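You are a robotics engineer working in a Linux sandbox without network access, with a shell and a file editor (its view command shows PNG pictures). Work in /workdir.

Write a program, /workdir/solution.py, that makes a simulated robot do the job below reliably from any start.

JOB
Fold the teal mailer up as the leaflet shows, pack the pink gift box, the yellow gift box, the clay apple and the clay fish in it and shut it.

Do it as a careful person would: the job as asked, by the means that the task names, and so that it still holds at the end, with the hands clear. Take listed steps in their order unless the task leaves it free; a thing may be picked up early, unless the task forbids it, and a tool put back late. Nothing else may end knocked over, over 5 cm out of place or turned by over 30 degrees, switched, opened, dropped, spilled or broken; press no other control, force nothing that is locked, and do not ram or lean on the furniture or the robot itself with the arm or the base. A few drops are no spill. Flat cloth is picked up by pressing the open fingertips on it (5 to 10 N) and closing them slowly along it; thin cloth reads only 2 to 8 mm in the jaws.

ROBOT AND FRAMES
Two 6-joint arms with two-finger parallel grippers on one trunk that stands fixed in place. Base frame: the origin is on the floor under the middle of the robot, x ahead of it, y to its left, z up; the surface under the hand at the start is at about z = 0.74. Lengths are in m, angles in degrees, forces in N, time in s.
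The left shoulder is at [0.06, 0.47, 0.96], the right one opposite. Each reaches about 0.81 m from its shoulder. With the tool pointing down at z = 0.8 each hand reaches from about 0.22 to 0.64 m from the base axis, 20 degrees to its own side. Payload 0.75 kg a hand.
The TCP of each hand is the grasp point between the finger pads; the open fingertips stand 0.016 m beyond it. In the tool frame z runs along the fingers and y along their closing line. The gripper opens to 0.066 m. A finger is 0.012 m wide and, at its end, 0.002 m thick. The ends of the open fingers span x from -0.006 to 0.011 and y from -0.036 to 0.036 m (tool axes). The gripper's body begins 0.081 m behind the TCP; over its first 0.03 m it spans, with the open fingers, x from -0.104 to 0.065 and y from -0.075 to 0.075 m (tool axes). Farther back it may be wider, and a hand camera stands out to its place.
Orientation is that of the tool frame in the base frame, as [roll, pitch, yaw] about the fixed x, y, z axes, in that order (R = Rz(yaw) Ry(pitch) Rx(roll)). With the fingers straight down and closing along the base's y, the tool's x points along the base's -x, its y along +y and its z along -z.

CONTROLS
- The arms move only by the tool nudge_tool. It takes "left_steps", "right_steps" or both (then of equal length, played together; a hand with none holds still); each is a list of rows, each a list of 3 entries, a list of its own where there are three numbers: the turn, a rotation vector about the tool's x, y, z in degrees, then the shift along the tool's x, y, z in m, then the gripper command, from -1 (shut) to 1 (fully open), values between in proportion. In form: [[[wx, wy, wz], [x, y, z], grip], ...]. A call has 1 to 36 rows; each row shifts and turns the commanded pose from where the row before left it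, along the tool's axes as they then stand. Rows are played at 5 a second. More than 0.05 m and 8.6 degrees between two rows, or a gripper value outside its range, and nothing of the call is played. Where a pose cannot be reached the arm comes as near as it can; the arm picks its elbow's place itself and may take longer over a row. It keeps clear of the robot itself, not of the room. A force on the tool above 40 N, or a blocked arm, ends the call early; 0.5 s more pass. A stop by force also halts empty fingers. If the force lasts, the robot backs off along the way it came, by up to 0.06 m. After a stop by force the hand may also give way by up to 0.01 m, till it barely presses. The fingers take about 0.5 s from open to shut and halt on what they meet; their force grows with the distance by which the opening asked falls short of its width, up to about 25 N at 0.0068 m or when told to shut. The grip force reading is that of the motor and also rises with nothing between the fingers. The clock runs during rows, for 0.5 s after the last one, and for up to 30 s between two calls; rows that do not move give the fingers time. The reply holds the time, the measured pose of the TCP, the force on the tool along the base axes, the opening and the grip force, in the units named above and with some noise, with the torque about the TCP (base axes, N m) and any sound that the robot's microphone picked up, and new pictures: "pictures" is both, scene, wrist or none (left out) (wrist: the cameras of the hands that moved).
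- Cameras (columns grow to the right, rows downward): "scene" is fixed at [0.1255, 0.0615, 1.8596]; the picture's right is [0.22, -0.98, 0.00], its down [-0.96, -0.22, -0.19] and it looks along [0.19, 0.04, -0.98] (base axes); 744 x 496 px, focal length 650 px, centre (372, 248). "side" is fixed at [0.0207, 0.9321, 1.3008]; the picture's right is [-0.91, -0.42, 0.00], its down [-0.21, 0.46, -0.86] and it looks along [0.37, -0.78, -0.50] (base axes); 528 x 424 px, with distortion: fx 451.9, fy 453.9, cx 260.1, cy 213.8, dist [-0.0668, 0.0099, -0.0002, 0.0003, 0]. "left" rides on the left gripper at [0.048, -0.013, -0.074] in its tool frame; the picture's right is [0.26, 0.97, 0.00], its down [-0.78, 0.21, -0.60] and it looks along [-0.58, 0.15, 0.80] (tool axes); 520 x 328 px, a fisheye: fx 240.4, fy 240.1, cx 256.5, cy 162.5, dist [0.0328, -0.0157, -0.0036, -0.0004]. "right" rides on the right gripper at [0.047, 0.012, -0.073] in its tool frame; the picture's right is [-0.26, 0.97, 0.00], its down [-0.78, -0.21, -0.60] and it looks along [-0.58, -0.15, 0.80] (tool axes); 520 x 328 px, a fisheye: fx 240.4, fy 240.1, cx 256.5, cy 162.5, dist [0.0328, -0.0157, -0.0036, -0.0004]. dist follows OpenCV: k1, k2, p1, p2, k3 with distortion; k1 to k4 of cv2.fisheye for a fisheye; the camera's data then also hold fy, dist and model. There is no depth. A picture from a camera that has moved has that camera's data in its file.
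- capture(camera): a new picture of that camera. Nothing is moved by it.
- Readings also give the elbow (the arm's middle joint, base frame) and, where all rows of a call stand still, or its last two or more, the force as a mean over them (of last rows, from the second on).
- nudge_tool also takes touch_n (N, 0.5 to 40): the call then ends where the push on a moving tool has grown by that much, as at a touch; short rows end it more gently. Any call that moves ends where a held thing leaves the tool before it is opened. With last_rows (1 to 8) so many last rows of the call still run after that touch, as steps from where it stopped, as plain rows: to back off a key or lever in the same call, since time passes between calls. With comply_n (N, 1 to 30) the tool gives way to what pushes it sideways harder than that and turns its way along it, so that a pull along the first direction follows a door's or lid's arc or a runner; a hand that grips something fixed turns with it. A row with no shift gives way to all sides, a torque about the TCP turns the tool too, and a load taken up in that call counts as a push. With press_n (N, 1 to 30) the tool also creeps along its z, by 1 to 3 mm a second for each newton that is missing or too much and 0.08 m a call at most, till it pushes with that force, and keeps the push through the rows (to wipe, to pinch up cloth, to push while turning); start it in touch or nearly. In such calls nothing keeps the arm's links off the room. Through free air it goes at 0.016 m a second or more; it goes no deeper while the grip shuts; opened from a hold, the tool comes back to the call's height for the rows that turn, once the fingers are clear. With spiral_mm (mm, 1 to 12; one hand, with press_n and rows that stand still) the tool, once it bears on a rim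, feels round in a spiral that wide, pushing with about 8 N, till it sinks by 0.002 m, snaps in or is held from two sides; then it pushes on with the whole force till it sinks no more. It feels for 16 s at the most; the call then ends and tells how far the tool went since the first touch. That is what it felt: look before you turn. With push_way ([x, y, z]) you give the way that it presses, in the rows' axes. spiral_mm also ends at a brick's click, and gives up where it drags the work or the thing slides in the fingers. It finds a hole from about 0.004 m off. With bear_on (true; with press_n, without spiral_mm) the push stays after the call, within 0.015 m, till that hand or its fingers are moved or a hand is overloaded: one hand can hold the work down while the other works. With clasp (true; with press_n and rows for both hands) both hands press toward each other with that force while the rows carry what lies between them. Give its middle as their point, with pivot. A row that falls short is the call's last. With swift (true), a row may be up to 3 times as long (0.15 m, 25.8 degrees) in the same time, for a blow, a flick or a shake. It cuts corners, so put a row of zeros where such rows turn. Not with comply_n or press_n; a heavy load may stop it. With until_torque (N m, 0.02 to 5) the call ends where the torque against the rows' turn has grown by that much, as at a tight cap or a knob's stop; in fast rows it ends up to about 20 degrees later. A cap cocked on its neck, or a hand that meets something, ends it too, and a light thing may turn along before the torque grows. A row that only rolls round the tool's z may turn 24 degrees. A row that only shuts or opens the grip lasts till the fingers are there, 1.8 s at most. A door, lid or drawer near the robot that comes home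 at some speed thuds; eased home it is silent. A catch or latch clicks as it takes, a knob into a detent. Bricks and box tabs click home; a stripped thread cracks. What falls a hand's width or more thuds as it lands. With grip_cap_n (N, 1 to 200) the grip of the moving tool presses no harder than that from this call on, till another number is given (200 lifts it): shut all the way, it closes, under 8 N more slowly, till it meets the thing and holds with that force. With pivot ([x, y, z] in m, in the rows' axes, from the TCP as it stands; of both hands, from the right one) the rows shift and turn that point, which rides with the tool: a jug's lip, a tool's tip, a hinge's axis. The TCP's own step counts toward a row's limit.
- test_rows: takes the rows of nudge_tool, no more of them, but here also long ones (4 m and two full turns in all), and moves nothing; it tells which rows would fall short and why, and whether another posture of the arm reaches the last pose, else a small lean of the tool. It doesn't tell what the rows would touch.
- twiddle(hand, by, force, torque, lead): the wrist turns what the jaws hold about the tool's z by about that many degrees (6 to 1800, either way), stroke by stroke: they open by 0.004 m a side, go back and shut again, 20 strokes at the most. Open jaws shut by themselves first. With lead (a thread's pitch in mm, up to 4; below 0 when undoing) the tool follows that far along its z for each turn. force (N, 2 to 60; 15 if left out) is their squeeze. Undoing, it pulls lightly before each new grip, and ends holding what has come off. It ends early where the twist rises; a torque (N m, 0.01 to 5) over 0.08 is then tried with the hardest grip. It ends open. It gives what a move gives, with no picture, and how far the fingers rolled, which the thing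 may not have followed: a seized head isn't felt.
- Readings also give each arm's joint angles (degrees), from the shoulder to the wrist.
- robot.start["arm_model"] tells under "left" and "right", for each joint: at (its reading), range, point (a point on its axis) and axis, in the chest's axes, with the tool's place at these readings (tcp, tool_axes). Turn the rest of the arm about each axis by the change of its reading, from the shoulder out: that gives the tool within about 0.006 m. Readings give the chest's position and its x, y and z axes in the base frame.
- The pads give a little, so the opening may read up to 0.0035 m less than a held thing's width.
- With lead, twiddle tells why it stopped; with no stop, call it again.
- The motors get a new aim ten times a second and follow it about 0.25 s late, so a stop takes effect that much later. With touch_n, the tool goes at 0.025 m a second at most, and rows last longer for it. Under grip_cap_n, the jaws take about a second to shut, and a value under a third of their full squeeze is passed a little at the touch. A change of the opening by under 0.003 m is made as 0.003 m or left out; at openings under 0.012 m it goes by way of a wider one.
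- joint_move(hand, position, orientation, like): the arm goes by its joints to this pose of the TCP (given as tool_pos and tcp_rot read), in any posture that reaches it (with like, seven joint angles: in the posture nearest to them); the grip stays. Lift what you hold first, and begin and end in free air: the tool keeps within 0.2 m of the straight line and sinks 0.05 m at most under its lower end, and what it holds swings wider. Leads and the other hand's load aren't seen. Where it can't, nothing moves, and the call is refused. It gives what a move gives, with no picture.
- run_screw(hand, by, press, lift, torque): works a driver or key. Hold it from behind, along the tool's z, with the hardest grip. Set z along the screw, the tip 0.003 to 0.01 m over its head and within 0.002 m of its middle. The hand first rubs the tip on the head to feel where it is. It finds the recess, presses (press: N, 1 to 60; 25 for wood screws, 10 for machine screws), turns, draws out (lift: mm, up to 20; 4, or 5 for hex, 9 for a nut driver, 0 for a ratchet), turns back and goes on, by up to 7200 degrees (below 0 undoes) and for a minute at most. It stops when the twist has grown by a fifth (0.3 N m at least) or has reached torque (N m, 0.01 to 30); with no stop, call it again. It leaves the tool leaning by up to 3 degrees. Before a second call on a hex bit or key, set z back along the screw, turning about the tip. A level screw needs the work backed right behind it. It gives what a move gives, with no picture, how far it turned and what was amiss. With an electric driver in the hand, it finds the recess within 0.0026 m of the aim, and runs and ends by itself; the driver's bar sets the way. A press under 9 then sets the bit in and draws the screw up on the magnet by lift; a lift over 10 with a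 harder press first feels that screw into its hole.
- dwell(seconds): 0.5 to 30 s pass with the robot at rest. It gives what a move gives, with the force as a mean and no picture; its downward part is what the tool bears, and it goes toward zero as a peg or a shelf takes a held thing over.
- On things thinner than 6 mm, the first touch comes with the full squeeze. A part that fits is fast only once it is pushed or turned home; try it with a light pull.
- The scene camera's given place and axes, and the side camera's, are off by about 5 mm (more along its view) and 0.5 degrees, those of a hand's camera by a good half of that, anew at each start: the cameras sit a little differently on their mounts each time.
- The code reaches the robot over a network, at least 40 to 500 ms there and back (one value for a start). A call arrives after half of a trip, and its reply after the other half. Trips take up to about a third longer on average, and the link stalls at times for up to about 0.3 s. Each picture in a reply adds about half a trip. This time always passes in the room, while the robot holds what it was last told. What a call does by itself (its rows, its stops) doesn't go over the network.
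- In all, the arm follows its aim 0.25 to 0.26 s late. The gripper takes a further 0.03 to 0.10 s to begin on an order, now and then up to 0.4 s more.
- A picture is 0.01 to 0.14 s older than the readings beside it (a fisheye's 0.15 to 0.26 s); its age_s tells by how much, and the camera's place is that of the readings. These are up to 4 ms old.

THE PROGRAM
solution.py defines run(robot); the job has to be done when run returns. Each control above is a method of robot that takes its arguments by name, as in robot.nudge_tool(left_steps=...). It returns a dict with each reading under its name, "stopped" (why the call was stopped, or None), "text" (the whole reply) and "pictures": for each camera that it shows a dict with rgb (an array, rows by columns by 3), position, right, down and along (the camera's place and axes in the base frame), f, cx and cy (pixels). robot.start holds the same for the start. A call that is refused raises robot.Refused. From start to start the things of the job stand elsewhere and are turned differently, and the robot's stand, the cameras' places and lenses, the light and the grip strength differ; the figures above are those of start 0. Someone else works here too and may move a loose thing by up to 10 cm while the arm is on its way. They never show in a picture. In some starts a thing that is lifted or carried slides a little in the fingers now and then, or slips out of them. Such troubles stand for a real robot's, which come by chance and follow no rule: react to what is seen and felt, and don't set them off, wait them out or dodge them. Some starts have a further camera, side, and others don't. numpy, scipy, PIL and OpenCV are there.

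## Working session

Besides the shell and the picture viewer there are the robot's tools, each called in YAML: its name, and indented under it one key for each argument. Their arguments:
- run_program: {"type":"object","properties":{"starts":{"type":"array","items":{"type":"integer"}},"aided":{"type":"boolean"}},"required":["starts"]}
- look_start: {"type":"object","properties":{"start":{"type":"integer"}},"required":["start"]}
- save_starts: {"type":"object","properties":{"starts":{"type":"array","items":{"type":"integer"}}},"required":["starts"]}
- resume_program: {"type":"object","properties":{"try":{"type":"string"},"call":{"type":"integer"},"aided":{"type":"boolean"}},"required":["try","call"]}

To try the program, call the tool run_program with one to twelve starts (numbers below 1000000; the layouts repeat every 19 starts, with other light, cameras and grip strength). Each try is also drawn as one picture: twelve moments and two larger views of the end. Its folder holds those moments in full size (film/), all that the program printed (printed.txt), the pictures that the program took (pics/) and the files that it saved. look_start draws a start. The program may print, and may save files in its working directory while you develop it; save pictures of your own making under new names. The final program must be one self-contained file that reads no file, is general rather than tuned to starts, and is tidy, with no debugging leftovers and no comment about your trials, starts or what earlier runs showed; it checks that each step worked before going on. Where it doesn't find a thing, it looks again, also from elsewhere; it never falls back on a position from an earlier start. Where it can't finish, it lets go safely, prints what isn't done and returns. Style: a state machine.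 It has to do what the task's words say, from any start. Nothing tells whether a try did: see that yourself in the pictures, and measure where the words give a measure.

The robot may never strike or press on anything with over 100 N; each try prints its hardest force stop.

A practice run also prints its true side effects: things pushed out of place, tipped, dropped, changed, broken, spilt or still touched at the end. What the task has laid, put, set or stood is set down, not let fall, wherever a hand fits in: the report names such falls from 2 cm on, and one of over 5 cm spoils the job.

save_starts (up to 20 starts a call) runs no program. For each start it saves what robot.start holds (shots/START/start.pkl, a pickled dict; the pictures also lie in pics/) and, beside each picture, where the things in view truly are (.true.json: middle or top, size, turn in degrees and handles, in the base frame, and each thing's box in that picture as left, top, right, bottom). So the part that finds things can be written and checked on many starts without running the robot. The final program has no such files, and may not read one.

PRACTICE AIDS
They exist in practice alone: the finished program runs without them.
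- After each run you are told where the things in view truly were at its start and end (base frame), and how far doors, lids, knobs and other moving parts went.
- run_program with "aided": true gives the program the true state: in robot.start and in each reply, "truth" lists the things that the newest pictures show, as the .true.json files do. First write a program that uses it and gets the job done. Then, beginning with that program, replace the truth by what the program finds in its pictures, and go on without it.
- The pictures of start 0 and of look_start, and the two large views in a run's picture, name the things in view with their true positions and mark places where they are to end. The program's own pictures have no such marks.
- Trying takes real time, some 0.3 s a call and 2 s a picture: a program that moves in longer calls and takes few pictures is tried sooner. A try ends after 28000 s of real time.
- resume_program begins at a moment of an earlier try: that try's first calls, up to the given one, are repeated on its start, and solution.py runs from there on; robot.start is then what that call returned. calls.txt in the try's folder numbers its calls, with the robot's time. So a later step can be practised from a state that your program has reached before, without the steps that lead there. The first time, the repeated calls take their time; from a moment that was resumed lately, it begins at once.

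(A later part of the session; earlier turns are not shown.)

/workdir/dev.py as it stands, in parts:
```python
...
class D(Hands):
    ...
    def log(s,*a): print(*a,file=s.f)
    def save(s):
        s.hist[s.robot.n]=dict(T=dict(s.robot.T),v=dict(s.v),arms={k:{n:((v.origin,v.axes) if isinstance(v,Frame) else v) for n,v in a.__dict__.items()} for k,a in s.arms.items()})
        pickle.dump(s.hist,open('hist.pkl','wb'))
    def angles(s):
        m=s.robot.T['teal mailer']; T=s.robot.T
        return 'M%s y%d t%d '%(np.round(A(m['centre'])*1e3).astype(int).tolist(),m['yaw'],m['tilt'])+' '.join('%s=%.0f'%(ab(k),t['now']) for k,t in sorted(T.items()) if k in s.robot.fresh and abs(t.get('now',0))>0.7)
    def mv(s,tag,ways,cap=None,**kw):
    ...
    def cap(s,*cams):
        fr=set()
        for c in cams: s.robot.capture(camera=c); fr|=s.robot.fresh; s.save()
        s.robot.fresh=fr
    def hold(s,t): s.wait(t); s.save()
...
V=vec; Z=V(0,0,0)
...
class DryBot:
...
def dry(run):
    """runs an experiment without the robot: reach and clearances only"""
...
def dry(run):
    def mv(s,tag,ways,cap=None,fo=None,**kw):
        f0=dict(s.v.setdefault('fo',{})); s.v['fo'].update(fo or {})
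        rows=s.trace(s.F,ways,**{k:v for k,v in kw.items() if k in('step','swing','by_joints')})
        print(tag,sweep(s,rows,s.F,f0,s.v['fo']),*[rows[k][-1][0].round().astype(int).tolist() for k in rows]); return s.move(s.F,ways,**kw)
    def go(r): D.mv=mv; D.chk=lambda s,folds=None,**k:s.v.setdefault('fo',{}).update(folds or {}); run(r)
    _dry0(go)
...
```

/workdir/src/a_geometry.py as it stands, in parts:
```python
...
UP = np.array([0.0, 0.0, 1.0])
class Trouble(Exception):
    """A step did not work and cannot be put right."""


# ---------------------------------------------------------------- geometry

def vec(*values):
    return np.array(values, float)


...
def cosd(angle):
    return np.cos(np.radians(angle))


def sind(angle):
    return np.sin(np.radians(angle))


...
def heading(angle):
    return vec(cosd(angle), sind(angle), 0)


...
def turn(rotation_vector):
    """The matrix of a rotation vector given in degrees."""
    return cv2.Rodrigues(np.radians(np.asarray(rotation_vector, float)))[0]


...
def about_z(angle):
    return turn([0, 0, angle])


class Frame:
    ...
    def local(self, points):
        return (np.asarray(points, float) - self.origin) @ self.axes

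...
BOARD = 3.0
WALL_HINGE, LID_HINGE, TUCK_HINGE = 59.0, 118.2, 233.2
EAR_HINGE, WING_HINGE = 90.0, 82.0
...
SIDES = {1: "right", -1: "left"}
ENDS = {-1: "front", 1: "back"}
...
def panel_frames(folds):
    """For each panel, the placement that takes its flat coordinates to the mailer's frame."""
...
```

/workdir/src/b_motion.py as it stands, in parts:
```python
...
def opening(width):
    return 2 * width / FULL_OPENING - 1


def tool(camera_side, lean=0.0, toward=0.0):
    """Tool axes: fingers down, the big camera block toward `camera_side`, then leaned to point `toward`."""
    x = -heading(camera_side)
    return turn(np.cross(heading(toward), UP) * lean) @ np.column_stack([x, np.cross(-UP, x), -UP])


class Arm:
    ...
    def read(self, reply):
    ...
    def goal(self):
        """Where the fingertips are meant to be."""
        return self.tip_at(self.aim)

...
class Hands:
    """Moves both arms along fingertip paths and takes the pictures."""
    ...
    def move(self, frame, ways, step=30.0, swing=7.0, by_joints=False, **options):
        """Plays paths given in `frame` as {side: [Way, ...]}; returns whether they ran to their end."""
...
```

resume_program:
  try: "028_start14"
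  call: 27
  aided: true

```text
start 14: the program ran to its end; ended at 177 s after 27 calls; force stops 0; side effects: mailer is still touched; picture: runs/040_start14/film.png
truly, at the start (base frame, m): teal mailer middle [0.339, 0.064, 0.741], turned -83.0 degrees; pink gift box middle [0.525, -0.199, 0.749], turned 72.0 degrees; teal mailer inside top [0.343, 0.064, 0.743], turned -83.0 degrees; yellow gift box middle [0.371, -0.387, 0.749], turned -4.0 degrees; clay apple middle [0.308, 0.327, 0.749], turned -77.0 degrees; clay fish middle [0.536, 0.374, 0.75], turned 1.0 degrees; teal mailer left back ear middle [0.413, 0.189, 0.741], turned to 0.0 degrees (shut 90.0, open 0.0); teal mailer left inner wall middle [0.318, 0.251, 0.741], turned to 0.0 degrees (shut 90.0, open 0.0); teal mailer left wall top middle [0.321, 0.219, 0.741], turned to 0.0 degrees (shut 90.0, open 0.0); teal mailer left outer wall middle [0.325, 0.186, 0.741], turned to -0.0 degrees (shut 90.0, open 0.0); teal mailer left lid wing middle [0.503, 0.187, 0.741], turned to 0.0 degrees (shut 90.0, open 0.0); teal mailer right front ear middle [0.266, -0.062, 0.741], turned to -0.0 degrees (shut 90.0, open 0.0); teal mailer right outer wall middle [0.353, -0.059, 0.741], turned to -0.0 degrees (shut 90.0, open 0.0); teal mailer right wall top middle [0.357, -0.091, 0.741], turned to 0.0 degrees (shut 90.0, open 0.0); teal mailer back wall middle [0.427, 0.074, 0.741], turned to -0.0 degrees (shut 90.0, open 0.0); teal mailer right inner wall middle [0.36, -0.123, 0.741], turned to 0.0 degrees (shut 90.0, open 0.0)
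truly, at the end (base frame, m): teal mailer middle [0.379, 0.006, 0.741], turned -88.0 degrees; pink gift box middle [0.525, -0.199, 0.749], turned 72.0 degrees; teal mailer inside top [0.383, 0.006, 0.743], turned -88.0 degrees; yellow gift box middle [0.371, -0.387, 0.749], turned -4.0 degrees; clay apple middle [0.308, 0.327, 0.749], turned -77.0 degrees; clay fish middle [0.536, 0.374, 0.75], turned 1.0 degrees; teal mailer front wall middle [0.321, 0.005, 0.771], turned to 91.4 degrees (shut 90.0, open 0.0); teal mailer back wall middle [0.468, 0.009, 0.742], turned to 0.1 degrees (shut 90.0, open 0.0); teal mailer right front ear middle [0.312, -0.109, 0.77], turned to -28.3 degrees (shut 90.0, open 0.0); teal mailer left outer wall middle [0.376, 0.129, 0.742], turned to 0.2 degrees (shut 90.0, open 0.0); teal mailer left back ear middle [0.463, 0.125, 0.742], turned to 0.1 degrees (shut 90.0, open 0.0); teal mailer right outer wall middle [0.383, -0.117, 0.742], turned to 0.4 degrees (shut 90.0, open 0.0); teal mailer right back ear middle [0.47, -0.107, 0.742], turned to 0.2 degrees (shut 90.0, open 0.0); teal mailer left front ear middle [0.305, 0.117, 0.77], turned to -28.3 degrees (shut 90.0, open 0.0); teal mailer lid middle [0.555, 0.011, 0.742], turned to -0.1 degrees (shut 90.0, open 0.0); teal mailer left wall top middle [0.375, 0.162, 0.742], turned to 0.1 degrees (shut 90.0, open 0.0)
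truly, parts that move: teal mailer left back ear turns from 90 (shut) to 0 (open) degrees: 0 at the start, 0 to 0.1 on the way, 0.1 at the end; teal mailer left inner wall turns from 90 (shut) to 0 (open) degrees: 0 at the start, 0 to 0 on the way, 0 at the end; teal mailer left wall top turns from 90 (shut) to 0 (open) degrees: 0 at the start, 0 to 0.1 on the way, 0.1 at the end; teal mailer left outer wall turns from 90 (shut) to 0 (open) degrees: -0 at the start, -0 to 0.2 on the way, 0.2 at the end; teal mailer left lid wing turns from 90 (shut) to 0 (open) degrees: 0 at the start, 0 to 0 on the way, 0 at the end; teal mailer right front ear turns from 90 (shut) to 0 (open) degrees: -0 at the start, -52.9 to -0 on the way, -28.3 at the end; teal mailer right outer wall turns from 90 (shut) to 0 (open) degrees: -0 at the start, -0 to 0.4 on the way, 0.4 at the end; teal mailer right wall top turns from 90 (shut) to 0 (open) degrees: 0 at the start, 0 to 0.1 on the way, 0.1 at the end
```

```bash
cd /workdir; ./lg "" 220; tail -32 runs/040*/calls.txt | awk '{printf "%s:%s%s ",$1,$2,substr($4,1,1)}'
```

```text
/workdir/runs/040_start14
28 dn R[24,-69,46] e[0,1,1] F[2,-1,0] w26  
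29 over R[20,-16,35] e[-4,-6,3] F[2,-5,6] w28 | M[377,6,741] y-88 t0 F=140 lfe=-12 rfe=-12  
31 back 0 R[24,-57,50] e[0,3,0] F[-1,1,-2] w26 | M[377,6,741] y-88 t0 F=83  
33 over R[21,-16,35] e[-3,-6,2] F[4,-8,7] w27 | M[377,6,741] y-88 t0 F=141 lfe=-12 rfe=-12  
36 back 10 R[24,-59,50] e[0,0,0] F[-1,0,-2] w26 | M[377,6,741] y-88 t0 F=84  
38 over R[20,-16,35] e[-4,-6,3] F[2,-6,6] w27 | M[377,6,741] y-88 t0 F=140 lfe=-12 rfe=-12  
41 back 10 R[23,-59,50] e[-1,0,0] F[-1,1,-2] w26 | M[378,6,741] y-88 t0 F=84  
43 over R[21,-16,35] e[-3,-6,2] F[3,-6,6] w28 | M[378,6,741] y-88 t0 F=141 lfe=-12 rfe=-12  
46 back 30 R[22,-58,51] e[-2,2,1] F[-4,4,-3] w26 | M[378,6,741] y-88 t0 F=84  
48 over R[30,-2,33] e[6,6,3] F[9,-7,13] w27 | M[379,6,741] y-88 t0 F=151 lfe=-44 rfe=-44  
51 back 10 R[23,-57,51] e[-1,2,1] F[-1,0,-2] w26 | M[379,6,741] y-88 t0 F=91 lfe=-28 rfe=-28  
M[379, 6, 741] y-88 t0 F=91 lfe=-28 rfe=-28
23:46.8c 24:57.7d 25:58.0c 26:61.8n 27:62.1c 28:64.4n 29:66.8n 30:67.1c 31:69.5n 32:69.8c 33:72.4n 34:72.7c 35:83.6d 36:85.8n 37:86.1c 38:88.6n 39:88.9c 40:99.8d 41:102.2n 42:102.5c 43:105.0n 44:105.3c 45:136.3d 46:138.5n 47:138.8c 48:141.5n 49:141.8c 50:152.7d 51:155.1n 52:155.4c 53:176.3d 54:176.6c 
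```

```bash
cd /workdir
cat > src/d_folding.py <<'E'


# ---------------------------------------------------------------- folding

ASIDE = vec(240, -20, 130)               # where a hand can turn freely beside the mailer
NO_PUSH = np.zeros(3)


def mirrored(way, side):
    """A way that is written for the right side of the mailer, for that side or the left one."""
    flip = vec(side, 1, 1)
    return Way(None if way.tip is None else way.tip * flip,
               None if way.axes is None else way.axes * flip[:, None] * vec(1, side, 1),
               way.grip, None if way.push is None else way.push * flip)


def finger_at(point, axes, width, toward, push=NO_PUSH):
    """The way that puts the tip of the finger which lies farther `toward` on a point."""
    across = axes[:, 1] * np.sign(axes[:, 1] @ heading(toward))
    return Way(point - across * width / 2, axes, opening(width), push)


def on_panel(name, u, v, folds):
    """A point on the outer face of a panel, and the panel's axes."""
    frame = panel_frames(folds)[name]
    return frame(vec(u, v, 0)), frame.axes


def to_front(angle):
    """Tips a hand over toward the front of the mailer, or turns the back wall up."""
    return turn([angle, 0, 0])


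class Folder(Hands):
    """The folding moves. Each is written for the right hand at work on the right side, the left one holding."""

    mailer = None

    def act(self, side, work=None, hold=None, **options):
        paths = {s: [mirrored(way, side) for way in ways] for s, ways in ((side, work), (-side, hold)) if ways}
        if not self.move(self.mailer, paths, **options):
            raise Stopped(self.reply["stopped"] or "a pose was out of reach")

    def aside(self, side, work=None, hold=None):
        """Turns the hands, beside the mailer, into the poses that these ways have."""
        self.act(side, work and [Way(ASIDE, work.axes, work.grip, NO_PUSH)],
                 hold and [Way(ASIDE * vec(-1, 1, 1), hold.axes, hold.grip, NO_PUSH)], by_joints=True)

    def hold_down(self, side, way, force, work=None):
        """Sets the holding hand down, and presses from where it has truly come to rest."""
        over = way.tip + vec(0, -6, 95)
        self.act(side, hold=[Way(over)])
        self.act(side, work, [Way(way.tip + 17 * UP), Way(way.tip, push=-5 * UP)], step=20)
        arm = self.arms[-side]
        arm.aim = arm.joints + arm.offsets
        self.act(side, hold=[Way(push=-force * UP * 0.7), Way(push=-force * UP), Way()])

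    def let_go(self, side, work=None):
        """Takes the holding hand up and aside."""
        at = self.mailer.local(self.arms[-side].goal.origin) * vec(side, 1, 1)
        self.act(side, work, [Way(at + 6 * UP, push=NO_PUSH), Way(at + vec(-10, -6, 95)), Way(ASIDE * vec(-1, 1, 1))])

    def raise_front(self):
        """Lifts the front wall by its edge, then bends it far over from behind so that it stays upright."""
        steep, leaning = tool(180, 8, 90), to_front(10) @ tool(180, 35, 180)

        def at(v, z, push=NO_PUSH, axes=steep, width=FULL_OPENING):
            return finger_at(vec(24, v, z), axes, width, 270, push)

        def edge(angle, along, across):
            c, s = cosd(angle), sind(angle)
            return at(-WALL_HINGE - 58.5 * c, 58.5 * s, along * vec(0, c, -s) + across * vec(0, s, c))

        def face(angle, force):
            point, axes = on_panel("front", 24, -WALL_HINGE - 44, {"front": angle})
            return at(point[1], point[2] + 4, force * axes[:, 2], leaning, 26)

        holding = Way(vec(5, 35, 6), tool(0, 40, 0), opening(28))
        self.aside(1, at(0, 0), holding)
        self.act(1, [at(-128, 70)])
        self.hold_down(1, holding, 25, [at(-128, 15), at(-127, 0, -3 * UP)])
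        self.act(1, [at(-117.5, 0, -3 * UP), Way(push=vec(0, 8, -3)), Way(push=vec(0, 16, -3)), Way(), Way()],
                 [Way(), Way(push=vec(0, -4, -25)), Way(push=vec(0, -9, -25))], step=4)
        self.act(1, [edge(1, 16, 0), edge(12, 16, 4), edge(22, 16, 4), edge(40, 14, 4)], step=1.8)
        self.act(1, [edge(25, 10, 0), at(-125, 22)], [Way(push=-20 * UP)], step=4)
        self.look(front=15)
        self.act(1, [at(-122, 5), at(-112, 6, vec(0, 1, 0)), at(-104, 16, vec(0, 3, 1)), at(-95, 28, vec(0, 4, 1)),
                     at(-80, 38, vec(0, 4, 1), leaning, 46), at(-61, 44, vec(0, 4, 0), leaning, 26)], step=6)
        self.act(1, [face(105, 5), face(120, 5), face(135, 5), face(150, 7)], step=6)
        self.wait(10)
        self.act(1, [face(angle, 0) for angle in range(135, 59, -15)], step=12)
        self.let_go(1, [at(-90, 100, axes=leaning, width=26), Way(ASIDE)])
        self.look(front=87)

    def raise_back(self):
        """Lifts the lid by a wing's edge, then swings the back wall up and far over with a finger under that wing."""
        hinge, corner, outward = vec(0, WALL_HINGE, BOARD / 2), vec(105, 217.8, 0), heading(71)
        steep = turn(np.cross(UP, outward) * 8) @ tool(161, 20, 161)

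        def swung(point, angle):
            return hinge + to_front(angle) @ (point - hinge)

        def edge(angle, along=0, across=0, off=0, up=0):
            return finger_at(swung(corner + outward * off, angle) + UP * (2 + up), steep, FULL_OPENING, 71,
                             to_front(angle) @ (UP * across - outward * along))

        def rod(angle, u, r, force=0, under=None, width=FULL_OPENING):
            normal = to_front(angle) @ UP
            axes = tool(90, 50, 180) @ about_z(-min(angle, 105))
            under = 12 * max(0, 1 - angle / 90) if under is None else under
            tip = swung(vec(u, WALL_HINGE + r, 0), angle) - normal * under + axes[:, 1] * width / 2
            return Way(tip, axes, opening(width), normal * force)

        holding = Way(vec(15, -20, 3), tool(270), opening(60))
        self.aside(1, edge(0), holding)
        self.act(1, [edge(0, off=9, up=70)])
        self.hold_down(1, holding, 22, [edge(0, off=9, up=15), edge(0, across=-2, off=9)])
        self.act(1, [edge(0, 0, -2), edge(0, 9, -2), Way(), Way()], step=4)
        self.act(1, [edge(0.5, 9), edge(12, 9, 2), edge(27, 9, 2)], step=3)
        self.act(1, [edge(18, 5), edge(12, off=12), edge(12, off=12, up=50)], step=8)
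        self.look(lid=8)
        self.act(1, [rod(0, 155, 145, under=-50)], by_joints=True)
        self.act(1, [rod(0, 150, 145, under=-15), rod(0, 145, 145, under=-2)], step=20)
        self.act(1, [rod(0, 118, 145, under=-2), rod(10, 118, 135, 2), rod(18, 113, 105, 3)] +
                 [rod(angle, 108, 95, 3) for angle in (28, 40, 55, 70, 88)], step=7)
        self.act(1, [rod(angle, 108, 95) for angle in (75, 60, 45)] + [rod(35, 160, 95)], step=12)
        self.let_go(1)
        self.look(back=35)
        holding = Way(vec(-138, -12, 7), tool(0, 50, 0), OPEN)
        self.aside(1, hold=holding)
        self.hold_down(1, holding, 26, [rod(30, 108, 95)])
        self.act(1, [rod(angle, u, 95, force, width=width) for angle, u, force, width in (
            (45, 108, 3, 66), (60, 108, 3, 66), (75, 104, 3, 60), (90, 98, 3, 50), (105, 92, 3, 40),
            (120, 90, 3, 36), (135, 90, 4, 36), (151, 90, 7, 36))], step=7)
        self.wait(10)
        self.act(1, [rod(angle, u, 95, width=width) for angle, u, width in (
            (135, 90, 36), (120, 95, 40), (100, 105, 55), (85, 112, 66), (78, 112, 66), (78, 170, 66))], step=12)
        self.let_go(1, [Way(ASIDE)])
        self.look(back=87)

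    def fold_ears(self, side):
        """Swings the two ears of one side far in, so that they stay square to their walls."""
        def ear(end, angle, force=0, r=44, z=14):
            along, normal = vec(cosd(angle), -end * sind(angle), 0), vec(sind(angle), end * cosd(angle), 0)
            poses = ((151, 45, 195), (88, 50, 168)) if end > 0 else ((124, 50, 157), (150, 42, 168))
            axes = tool(*(np.interp(angle, (0, 148), pair) for pair in zip(*poses)))
            return Way(vec(EAR_HINGE, 60 * end, z) + along * r + normal * 5, axes, SHUT, -normal * force)

        holding = Way(vec(-35, -22, 3), tool(270), opening(56))
        self.aside(side, ear(1, 0), holding)
        self.hold_down(side, holding, 18, [ear(1, -30, r=110, z=60)])
        for end in (1, -1):
            self.act(side, [ear(end, 0, r=72, z=25), ear(end, -32, r=68), ear(end, -32)], step=20)
            self.act(side, [ear(end, angle, 2.5) for angle in (-15, 0, 20, 40, 60, 80, 100, 120, 135, 148)], step=8)
            self.wait(8)
            self.act(side, [ear(end, angle) for angle in (120, 95, 70)] + [ear(end, 40, r=90, z=30)], step=15)
        self.let_go(side, [Way(ASIDE)])
        self.look(**{f"{SIDES[side]} {end} ear": 90 for end in ENDS.values()})
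E
python3 - <<'E'
s=open('/workdir/src/a_geometry.py').read()
s=s.replace('''cannot be put right."""
''','''cannot be put right."""


class Stopped(Exception):
    """A move was cut short."""
''')
open('/workdir/src/a_geometry.py','w').write(s)
s=open('/workdir/dev.py').read()
s+='''

class J(Folder,D):
    """the real steps, with truth for eyes"""
    snap=None
    def __init__(s,robot,start,resume=None):
        D.__init__(s,robot,start,resume); s.v.setdefault('fo',{})
    mailer=property(lambda s:s.F,lambda s,f:setattr(s,'F',f))
    def act(s,side,work=None,hold=None,fo=None,cap=None,**kw):
        f=sys._getframe(1); tag='%s:%d'%(f.f_code.co_name[:9],f.f_lineno)
        paths={k:[mirrored(w,side) for w in ways] for k,ways in((side,work),(-side,hold)) if ways}
        if cap is None and s.snap and work and f.f_code.co_name not in('aside','let_go','hold_down'): cap=SIDES[side]
        if not s.mv(tag,paths,cap=cap,fo=fo,**kw): raise Stopped(tag)
    def wait(s,t):
        if not s.dry: Hands.wait(s,t); s.save()
    def look(s,**fo):
        s.v['fo'].update(fo)
        if not s.dry:
            s.cap('scene'); s.F=s.robot.frame(); s.log(s.robot.n,'look',s.angles())
'''
open('/workdir/dev.py','w').write(s)
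E
cat > solution.py <<'E'
import sys; sys.path.insert(0,'/workdir')
from dev import *
def run(robot):
    d=J(robot,14,('020',6)); d.snap=True; d.look()
    d.act(1,[Way(V(200,0,130))],[Way(V(-200,0,130))])
    d.raise_front(); d.raise_back(); d.fold_ears(1); d.fold_ears(-1)
if __name__=='__main__': dry(run)
E
cat > dr <<'E'
#!/bin/bash
cd /workdir; python3 solution.py 2>&1 | sed -E 's/[LR].fin[+-]1\/B:-[012]@[0-9]* ?//g' | grep -E '@|Error|Trouble|File "/workdir/src/d' | cut -c1-${1:-150}
E
chmod +x dr; ./dr
```

```text
hold_down:53 R.rail/stand:-2@5 R.rail2/stand:-2@5 [6] [68, 43, 83, -10, 51, -17] [44, 47, 87, 63, 31, -97]
hold_down:56 R.rail/stand:-2@0 R.rail2/stand:-2@0 [4] [44, 47, 87, 63, 31, -97]
raise_fro:82 R.rail/stand:-2@0 R.rail2/stand:-2@0 R.fin+1/F:-1@5 [8] [67, 44, 82, -9, 51, -18] [44, 47, 87, 63, 31, -97]
raise_fro:84 R.fin+1/F:-1@1 R.rail2/stand:6@0 R.rail/stand:7@0 [26] [65, 41, 80, -9, 56, -21]
raise_fro:87 R.fin+1/F:-3@5 R.rail/stand:2@2 R.rail2/stand:3@3 [20] [55, 31, 108, 61, 15, -95]
raise_bac:116 R.joint/1:4@9 [10] [31, 65, 29, 19, 77, -42]
hold_down:52 R.joint/1:4@0 [10] [60, 47, 55, 0, 77, -119]
  File "/workdir/src/d_folding.py", line 117, in raise_back
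  File "/workdir/src/d_folding.py", line 53, in hold_down
    raise Trouble(f"the {arm.name} hand cannot reach {end.origin.round()}")
dev.Trouble: the right hand cannot reach [566. -86. 747.]
```

```bash
cd /workdir; ls
```

```text
__pycache__
an1.py
an2.py
an3.py
an4.py
dev.py
dev2.py
dr
hand.py
kin.py
lg
lib.py
opt.py
pics
pv
runs
sheet.py
shots
solution.py
src
start0
view
vis.py
```

```bash
cd /workdir; cat src/a_geometry.py src/b_motion.py
```

```text
"""Folds the teal mailer, packs four things into it and shuts it.

Lengths are in mm, angles in degrees unless said otherwise, forces in N. The mailer's frame lies on the
table under the middle of its base: u runs along the long side to the right, v toward the lid, z up.
"""
from collections import namedtuple

import cv2
import numpy as np
from scipy.ndimage import map_coordinates
from scipy.optimize import least_squares
from scipy.spatial.transform import Rotation

TABLE = 740.0
UP = np.array([0.0, 0.0, 1.0])


class Trouble(Exception):
    """A step did not work and cannot be put right."""


class Stopped(Exception):
    """A move was cut short."""


# ---------------------------------------------------------------- geometry

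def vec(*values):
    return np.array(values, float)


def unit(v):
    return np.asarray(v, float) / np.linalg.norm(v)


def cosd(angle):
    return np.cos(np.radians(angle))


def sind(angle):
    return np.sin(np.radians(angle))


def wrap(angle, period=360.0):
    return (angle + period / 2) % period - period / 2


def heading(angle):
    return vec(cosd(angle), sind(angle), 0)


def bearing(v):
    return float(np.degrees(np.arctan2(v[1], v[0])))


def turn(rotation_vector):
    """The matrix of a rotation vector given in degrees."""
    return cv2.Rodrigues(np.radians(np.asarray(rotation_vector, float)))[0]


def turn_vector(matrix):
    return Rotation.from_matrix(matrix).as_rotvec(degrees=True)


def about_y(angle):
    return turn([0, angle, 0])


def about_z(angle):
    return turn([0, 0, angle])


class Frame:
    """A rigid placement: calling it takes local points to the outer frame."""

    def __init__(self, origin=(0, 0, 0), axes=np.eye(3)):
        self.origin, self.axes = np.array(origin, float), np.array(axes, float)

    @classmethod
    def on_table(cls, x, y, yaw):
        return cls((x, y, TABLE), about_z(yaw))

    @property
    def yaw(self):
        return bearing(self.axes[:, 0])

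    def __call__(self, points):
        return np.asarray(points, float) @ self.axes.T + self.origin

    def local(self, points):
        return (np.asarray(points, float) - self.origin) @ self.axes

    def __matmul__(self, inner):
        return Frame(self(inner.origin), self.axes @ inner.axes)

    def inverse(self):
        return Frame(self.local([0, 0, 0]), self.axes.T)


# ---------------------------------------------------------------- the mailer

BOARD = 3.0
WALL_HINGE, LID_HINGE, TUCK_HINGE = 59.0, 118.2, 233.2
EAR_HINGE, WING_HINGE = 90.0, 82.0
OUTER_HINGE, TOP_HINGE, INNER_HINGE, INNER_END = 93.2, 152.2, 159.1, 215.7
EAR_END = 144.0
SIDES = {1: "right", -1: "left"}
ENDS = {-1: "front", 1: "back"}

Panel = namedtuple("Panel", "parent hinge outward outline")


def mailer_panels():
    """The panels of the flat blank, parents first: each turns up about a line through `hinge`."""
    def both_ways(half):
        return half + [(-u, v) for u, v in reversed(half)]

    def panel(parent, hinge, outward, outline, su=1, sv=1):
        flip = vec(su, sv, 1)
        points = np.array([(u, v, BOARD / 2) for u, v in outline]) * flip
        if cv2.contourArea(points[:, :2].astype(np.float32), oriented=True) < 0:
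            points = points[::-1]
        return Panel(parent, vec(*hinge, BOARD / 2) * flip, vec(*outward, 0) * flip, points)

    panels = {"base": panel(None, (0, 0), (0, 0), both_ways([(OUTER_HINGE, -WALL_HINGE), (OUTER_HINGE, WALL_HINGE)]))}
    for end, name in ENDS.items():
        top = 117.5 if end < 0 else LID_HINGE
        panels[name] = panel("base", (0, WALL_HINGE), (0, 1), both_ways([(90, WALL_HINGE), (90, top)]), sv=end)
    panels["lid"] = panel("back", (0, LID_HINGE), (0, 1), both_ways([(82.5, LID_HINGE), (82.5, TUCK_HINGE)]))
    panels["tuck"] = panel("lid", (0, TUCK_HINGE), (0, 1),
                           both_ways([(77, TUCK_HINGE), (77, 266), (75, 275), (67, 283.5), (57, 285.8)]))
    for s, side in SIDES.items():
        for end, name in ENDS.items():
            panels[f"{side} {name} ear"] = panel(name, (EAR_HINGE, 0), (1, 0), [
                (90, 62), (EAR_END, 64), (EAR_END, 99.5), (120, 113.5), (90, 116)], s, end)
        panels[f"{side} outer"] = panel("base", (OUTER_HINGE, 0), (1, 0), [
            (OUTER_HINGE, -60), (TOP_HINGE, -60), (TOP_HINGE, 60), (OUTER_HINGE, 60)], s)
        panels[f"{side} top"] = panel(f"{side} outer", (TOP_HINGE, 0), (1, 0), [
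            (TOP_HINGE, -56), (INNER_HINGE, -56), (INNER_HINGE, 56), (TOP_HINGE, 56)], s)
        panels[f"{side} inner"] = panel(f"{side} top", (INNER_HINGE, 0), (1, 0), [
            (INNER_HINGE, -56), (INNER_END, -53), (INNER_END, 53), (INNER_HINGE, 56)], s)
        panels[f"{side} wing"] = panel("lid", (WING_HINGE, 0), (1, 0), [
            (82, 121), (102, 129.7), (114, 140.6), (124, 155.4), (132, 169.6), (132, 208.6), (82, 225.7)], s)
    return panels


PANELS = mailer_panels()


def panel_frames(folds):
    """For each panel, the placement that takes its flat coordinates to the mailer's frame."""
    frames = {"base": Frame()}
    for name, panel in PANELS.items():
        if panel.parent:
            axes = turn(np.cross(panel.outward, UP) * folds.get(name, 0.0))
            frames[name] = frames[panel.parent] @ Frame(panel.hinge - axes @ panel.hinge, axes)
    return frames
# ---------------------------------------------------------------- arms

TIP = vec(2.5, 0, 16)                    # the middle of the fingertips, from the TCP
FULL_OPENING = 66.0
OPEN, SHUT = 1.0, -1.0
JOINTS = [0, 1, 3, 4, 5, 6]              # the readings that belong to real joints
PLAY = vec(0.07, 0.8, 0.33, 0.35, 0.35, 0.22)       # how far friction holds a joint behind its aim
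SAG = vec(0, 0.3, 0.05, 0, 0.12, 0.1)               # how far a joint rests from its aim
STIFFNESS = vec(72, 270, 260, 90, 150, 10) * 1000  # N mm per radian

Way = namedtuple("Way", "tip axes grip push", defaults=(None, None, None, None))
Way.__doc__ = "A pose of the fingertips, a grip and the force to press with; None keeps what was."


def opening(width):
    return 2 * width / FULL_OPENING - 1


def tool(camera_side, lean=0.0, toward=0.0):
    """Tool axes: fingers down, the big camera block toward `camera_side`, then leaned to point `toward`."""
    x = -heading(camera_side)
    return turn(np.cross(heading(toward), UP) * lean) @ np.column_stack([x, np.cross(-UP, x), -UP])


class Arm:
    """One arm: its kinematics, what its readings are off by, and what it was last told."""

    def __init__(self, side, start):
        self.side, self.name = side, SIDES[side]
        model = start["arm_model"][self.name]
        points = np.array(model["point"])[JOINTS] * 1000 + np.array(start["chest position"]) * 1000
        self.shoulder = points[1].round(0)
        self.upper_arm, self.forearm, self.hand = vec(60, 0, 300), 300.0, 200.0
        self.range = np.array(model["range"], float)[JOINTS]
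        self.offsets = np.zeros(6)
        self.grip, self.push = OPEN, np.zeros(3)
        self.read(start)
        self.resume()

    def chain(self, q):
        """The TCP's frame, and a point on and the direction of each joint's axis."""
        s = self.side
        waist = about_z(s * q[0])
        upper = waist @ about_y(q[1])
        fore = upper @ about_y(q[2])
        rolled = fore @ about_z(s * q[3])
        axes = rolled @ about_y(q[4]) @ about_z(s * q[5])
        elbow = self.shoulder + upper @ self.upper_arm
        wrist = elbow + fore[:, 2] * self.forearm
        points = np.array([self.shoulder, self.shoulder, elbow, wrist, wrist, wrist])
        lines = np.array([s * UP, waist[:, 1], waist[:, 1], s * fore[:, 2], rolled[:, 1], s * axes[:, 2]])
        return Frame(wrist + axes[:, 2] * self.hand, axes), points, lines

    def tip_at(self, q):
        return self.chain(q)[0] @ Frame(TIP)

    def solve(self, tcp, near):
        """The joint angles nearest to `near` that give this TCP frame, ranges aside; None if it is too far."""
        reach = tcp.origin - tcp.axes[:, 2] * self.hand - self.shoulder
        span, upper = np.linalg.norm(reach), np.linalg.norm(self.upper_arm)
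        if span >= upper + self.forearm:
            return None
        slope = bearing([reach[2], np.hypot(*reach[:2])])
        bends = [np.degrees(np.arccos((a * a + span * span - b * b) / (2 * a * span)))
                 for a, b in ((upper, self.forearm), (self.forearm, upper))]
        q1 = slope - bends[0] - bearing(self.upper_arm[::-2])
        q2 = slope + bends[1] - q1
        w = (about_z(bearing(reach)) @ about_y(q1 + q2)).T @ tcp.axes
        roll, spin = self.side * bearing(w[:, 2]), self.side * bearing([-w[2, 0], w[2, 1]])
        pitch = np.degrees(np.arccos(np.clip(w[2, 2], -1, 1)))
        options = [vec(self.side * bearing(reach), q1, q2, wrap(roll + k), sign * pitch, wrap(spin + k))
                   for k, sign in ((0, 1), (180, -1))]
        return min(options, key=lambda q: np.abs(q - near)[3:5].sum())

    def joints_for(self, tip, axes, near):
        """The true joint angles for a pose of the fingertips; None if the arm cannot take it."""
        q = self.solve(Frame(tip - axes @ TIP, axes), near)
        if q is None or np.any(np.abs(q - self.offsets - self.range.mean(1)) > np.ptp(self.range, axis=1) / 2 - 1.5):
            return None
        return q

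    def read(self, reply):
        axes = Rotation.from_euler("xyz", reply[self.name + "_tcp_rot"], degrees=True).as_matrix()
        self.reading = Frame(np.array(reply[self.name + "_tool_pos"]) * 1000, axes)
        self.joints = np.array(reply[self.name + "_joint angles"])[JOINTS]
        if abs(self.joints[4]) > 10:
            finer = self.solve(self.reading, self.joints)
            if finer is not None and np.abs(finer - self.joints).max() < 1:
                self.joints = finer
        self.force = np.array(reply[self.name + "_force"])
        self.width = reply[self.name + "_grip_width"] * 1000

    def resume(self):
        """Carries on from where the arm stands, as the robot does after a stop."""
        self.command, self.aim, self.push = self.reading, self.joints + self.offsets, np.zeros(3)

    @property
    def pose(self):
        """Where the fingertips truly are."""
        return self.tip_at(self.joints + self.offsets)

    @property
    def goal(self):
        """Where the fingertips are meant to be."""
        return self.tip_at(self.aim)

    def command_for(self, q, moving, push):
        """The TCP frame to ask for so that the soft joints come to `q` and the tips press with `push`."""
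        tcp, points, lines = self.chain(q)
        give = np.degrees(np.cross(lines, tcp(TIP) - points) @ push / STIFFNESS)
        asked = np.clip(q - self.offsets - SAG + PLAY * moving + give, self.range[:, 0] + 0.2, self.range[:, 1] - 0.2)
        return self.chain(asked)[0]


class Hands:
    """Moves both arms along fingertip paths and takes the pictures."""

    def __init__(self, robot):
        self.robot = robot
        self.arms = {side: Arm(side, robot.start) for side in SIDES}
        self.reply = robot.start

    def take(self, reply):
        self.reply = reply
        for arm in self.arms.values():
            arm.read(reply)

    def trace(self, frame, ways, step=30.0, swing=7.0, by_joints=False):
        """Rows of (joint angles, grip, push) for each side, the ways of both sides played together."""
        rows = {side: [(self.arms[side].aim, self.arms[side].grip, self.arms[side].push)] for side in ways}
        for i in range(max(map(len, ways.values()))):
            legs, count = {}, 1
            for side, path in ways.items():
                arm, way = self.arms[side], path[i] if i < len(path) else Way()
                q, grip, push = rows[side][-1]
                start = arm.tip_at(q)
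                end = Frame(start.origin if way.tip is None else frame(way.tip),
                            start.axes if way.axes is None else frame.axes @ way.axes)
                twist = turn_vector(start.axes.T @ end.axes)
                last = arm.joints_for(end.origin, end.axes, vec(0, 0, 0, 0, 90, 0) if by_joints else q)
                if last is None:
                    raise Trouble(f"the {arm.name} hand cannot reach {end.origin.round()}")
                angle = np.abs(last - q)[3:].sum() if by_joints else np.linalg.norm(twist)
                count = max(count, int(np.ceil(max(np.linalg.norm(end.origin - start.origin) / step, angle / swing))))
                legs[side] = (q, last, start, end, twist, grip, grip if way.grip is None else way.grip,
                              push, push if way.push is None else frame.axes @ way.push)
            for side, (q, last, start, end, twist, grip0, grip1, push0, push1) in legs.items():
                for t in np.arange(1, count + 1) / count:
                    tip = start.origin + (end.origin - start.origin) * t
                    arm = self.arms[side]
                    now = q + (last - q) * t if by_joints else \
                        arm.joints_for(tip, start.axes @ turn(twist * t), rows[side][-1][0])
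                    if now is None or np.abs(now - rows[side][-1][0]).max() > 60:
                        raise Trouble(f"the {arm.name} hand cannot pass {tip.round()}")
                    rows[side].append((now, grip0 + (grip1 - grip0) * t, push0 + (push1 - push0) * t))
        return rows

    def move(self, frame, ways, step=30.0, swing=7.0, by_joints=False, **options):
        """Plays paths given in `frame` as {side: [Way, ...]}; returns whether they ran to their end."""
        rows = self.trace(frame, ways, step, swing, by_joints)
        commands = {}
        for side, path in rows.items():
            arm, moving = self.arms[side], np.zeros(6)
            commands[side] = []
            for (before, _, _), (q, grip, push) in zip(path, path[1:] + path[-1:]):
                moving = np.clip(moving + (q - before) / 0.15, -1, 1)
                commands[side].append((arm.command_for(q, moving, push), grip))
            commands[side].append((arm.command_for(q, 0, push), grip))
            arm.aim, arm.grip, arm.push = path[-1]
        return self.play(commands, **options)

    def play(self, commands, **options):
        """Sends TCP frames as rows, split where a row would be too long and into calls of 36 rows."""
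        steps = {side: [] for side in commands}
        at = {side: self.arms[side].command for side in commands}
        for targets in zip(*commands.values()):
            legs = {side: (at[side], frame, turn_vector(at[side].axes.T @ frame.axes), grip)
                    for side, (frame, grip) in zip(commands, targets)}
            parts = 1 + int(max(max(np.linalg.norm(b.origin - a.origin) / 48, np.linalg.norm(twist) / 8.3)
                                for a, b, twist, _ in legs.values()))
            for side, (a, b, twist, grip) in legs.items():
                for k in range(parts):
                    shift = (b.origin - a.origin) @ a.axes @ turn(twist * k / parts) / parts / 1000
                    steps[side].append([(twist / parts).tolist(), shift.tolist(), float(grip)])
                at[side] = b
        for first in range(0, len(next(iter(steps.values()))), 36):
            rows = {SIDES[side] + "_steps": path[first:first + 36] for side, path in steps.items()}
            self.take(self.robot.nudge_tool(**rows, **options))
            if self.reply["stopped"] or "out of reach" in self.reply["text"]:
                for side in commands:
                    self.arms[side].resume()
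                return False
        for side in commands:
            self.arms[side].command = at[side]
        return True

    def wait(self, seconds):
        self.take(self.robot.dwell(seconds=seconds))
```

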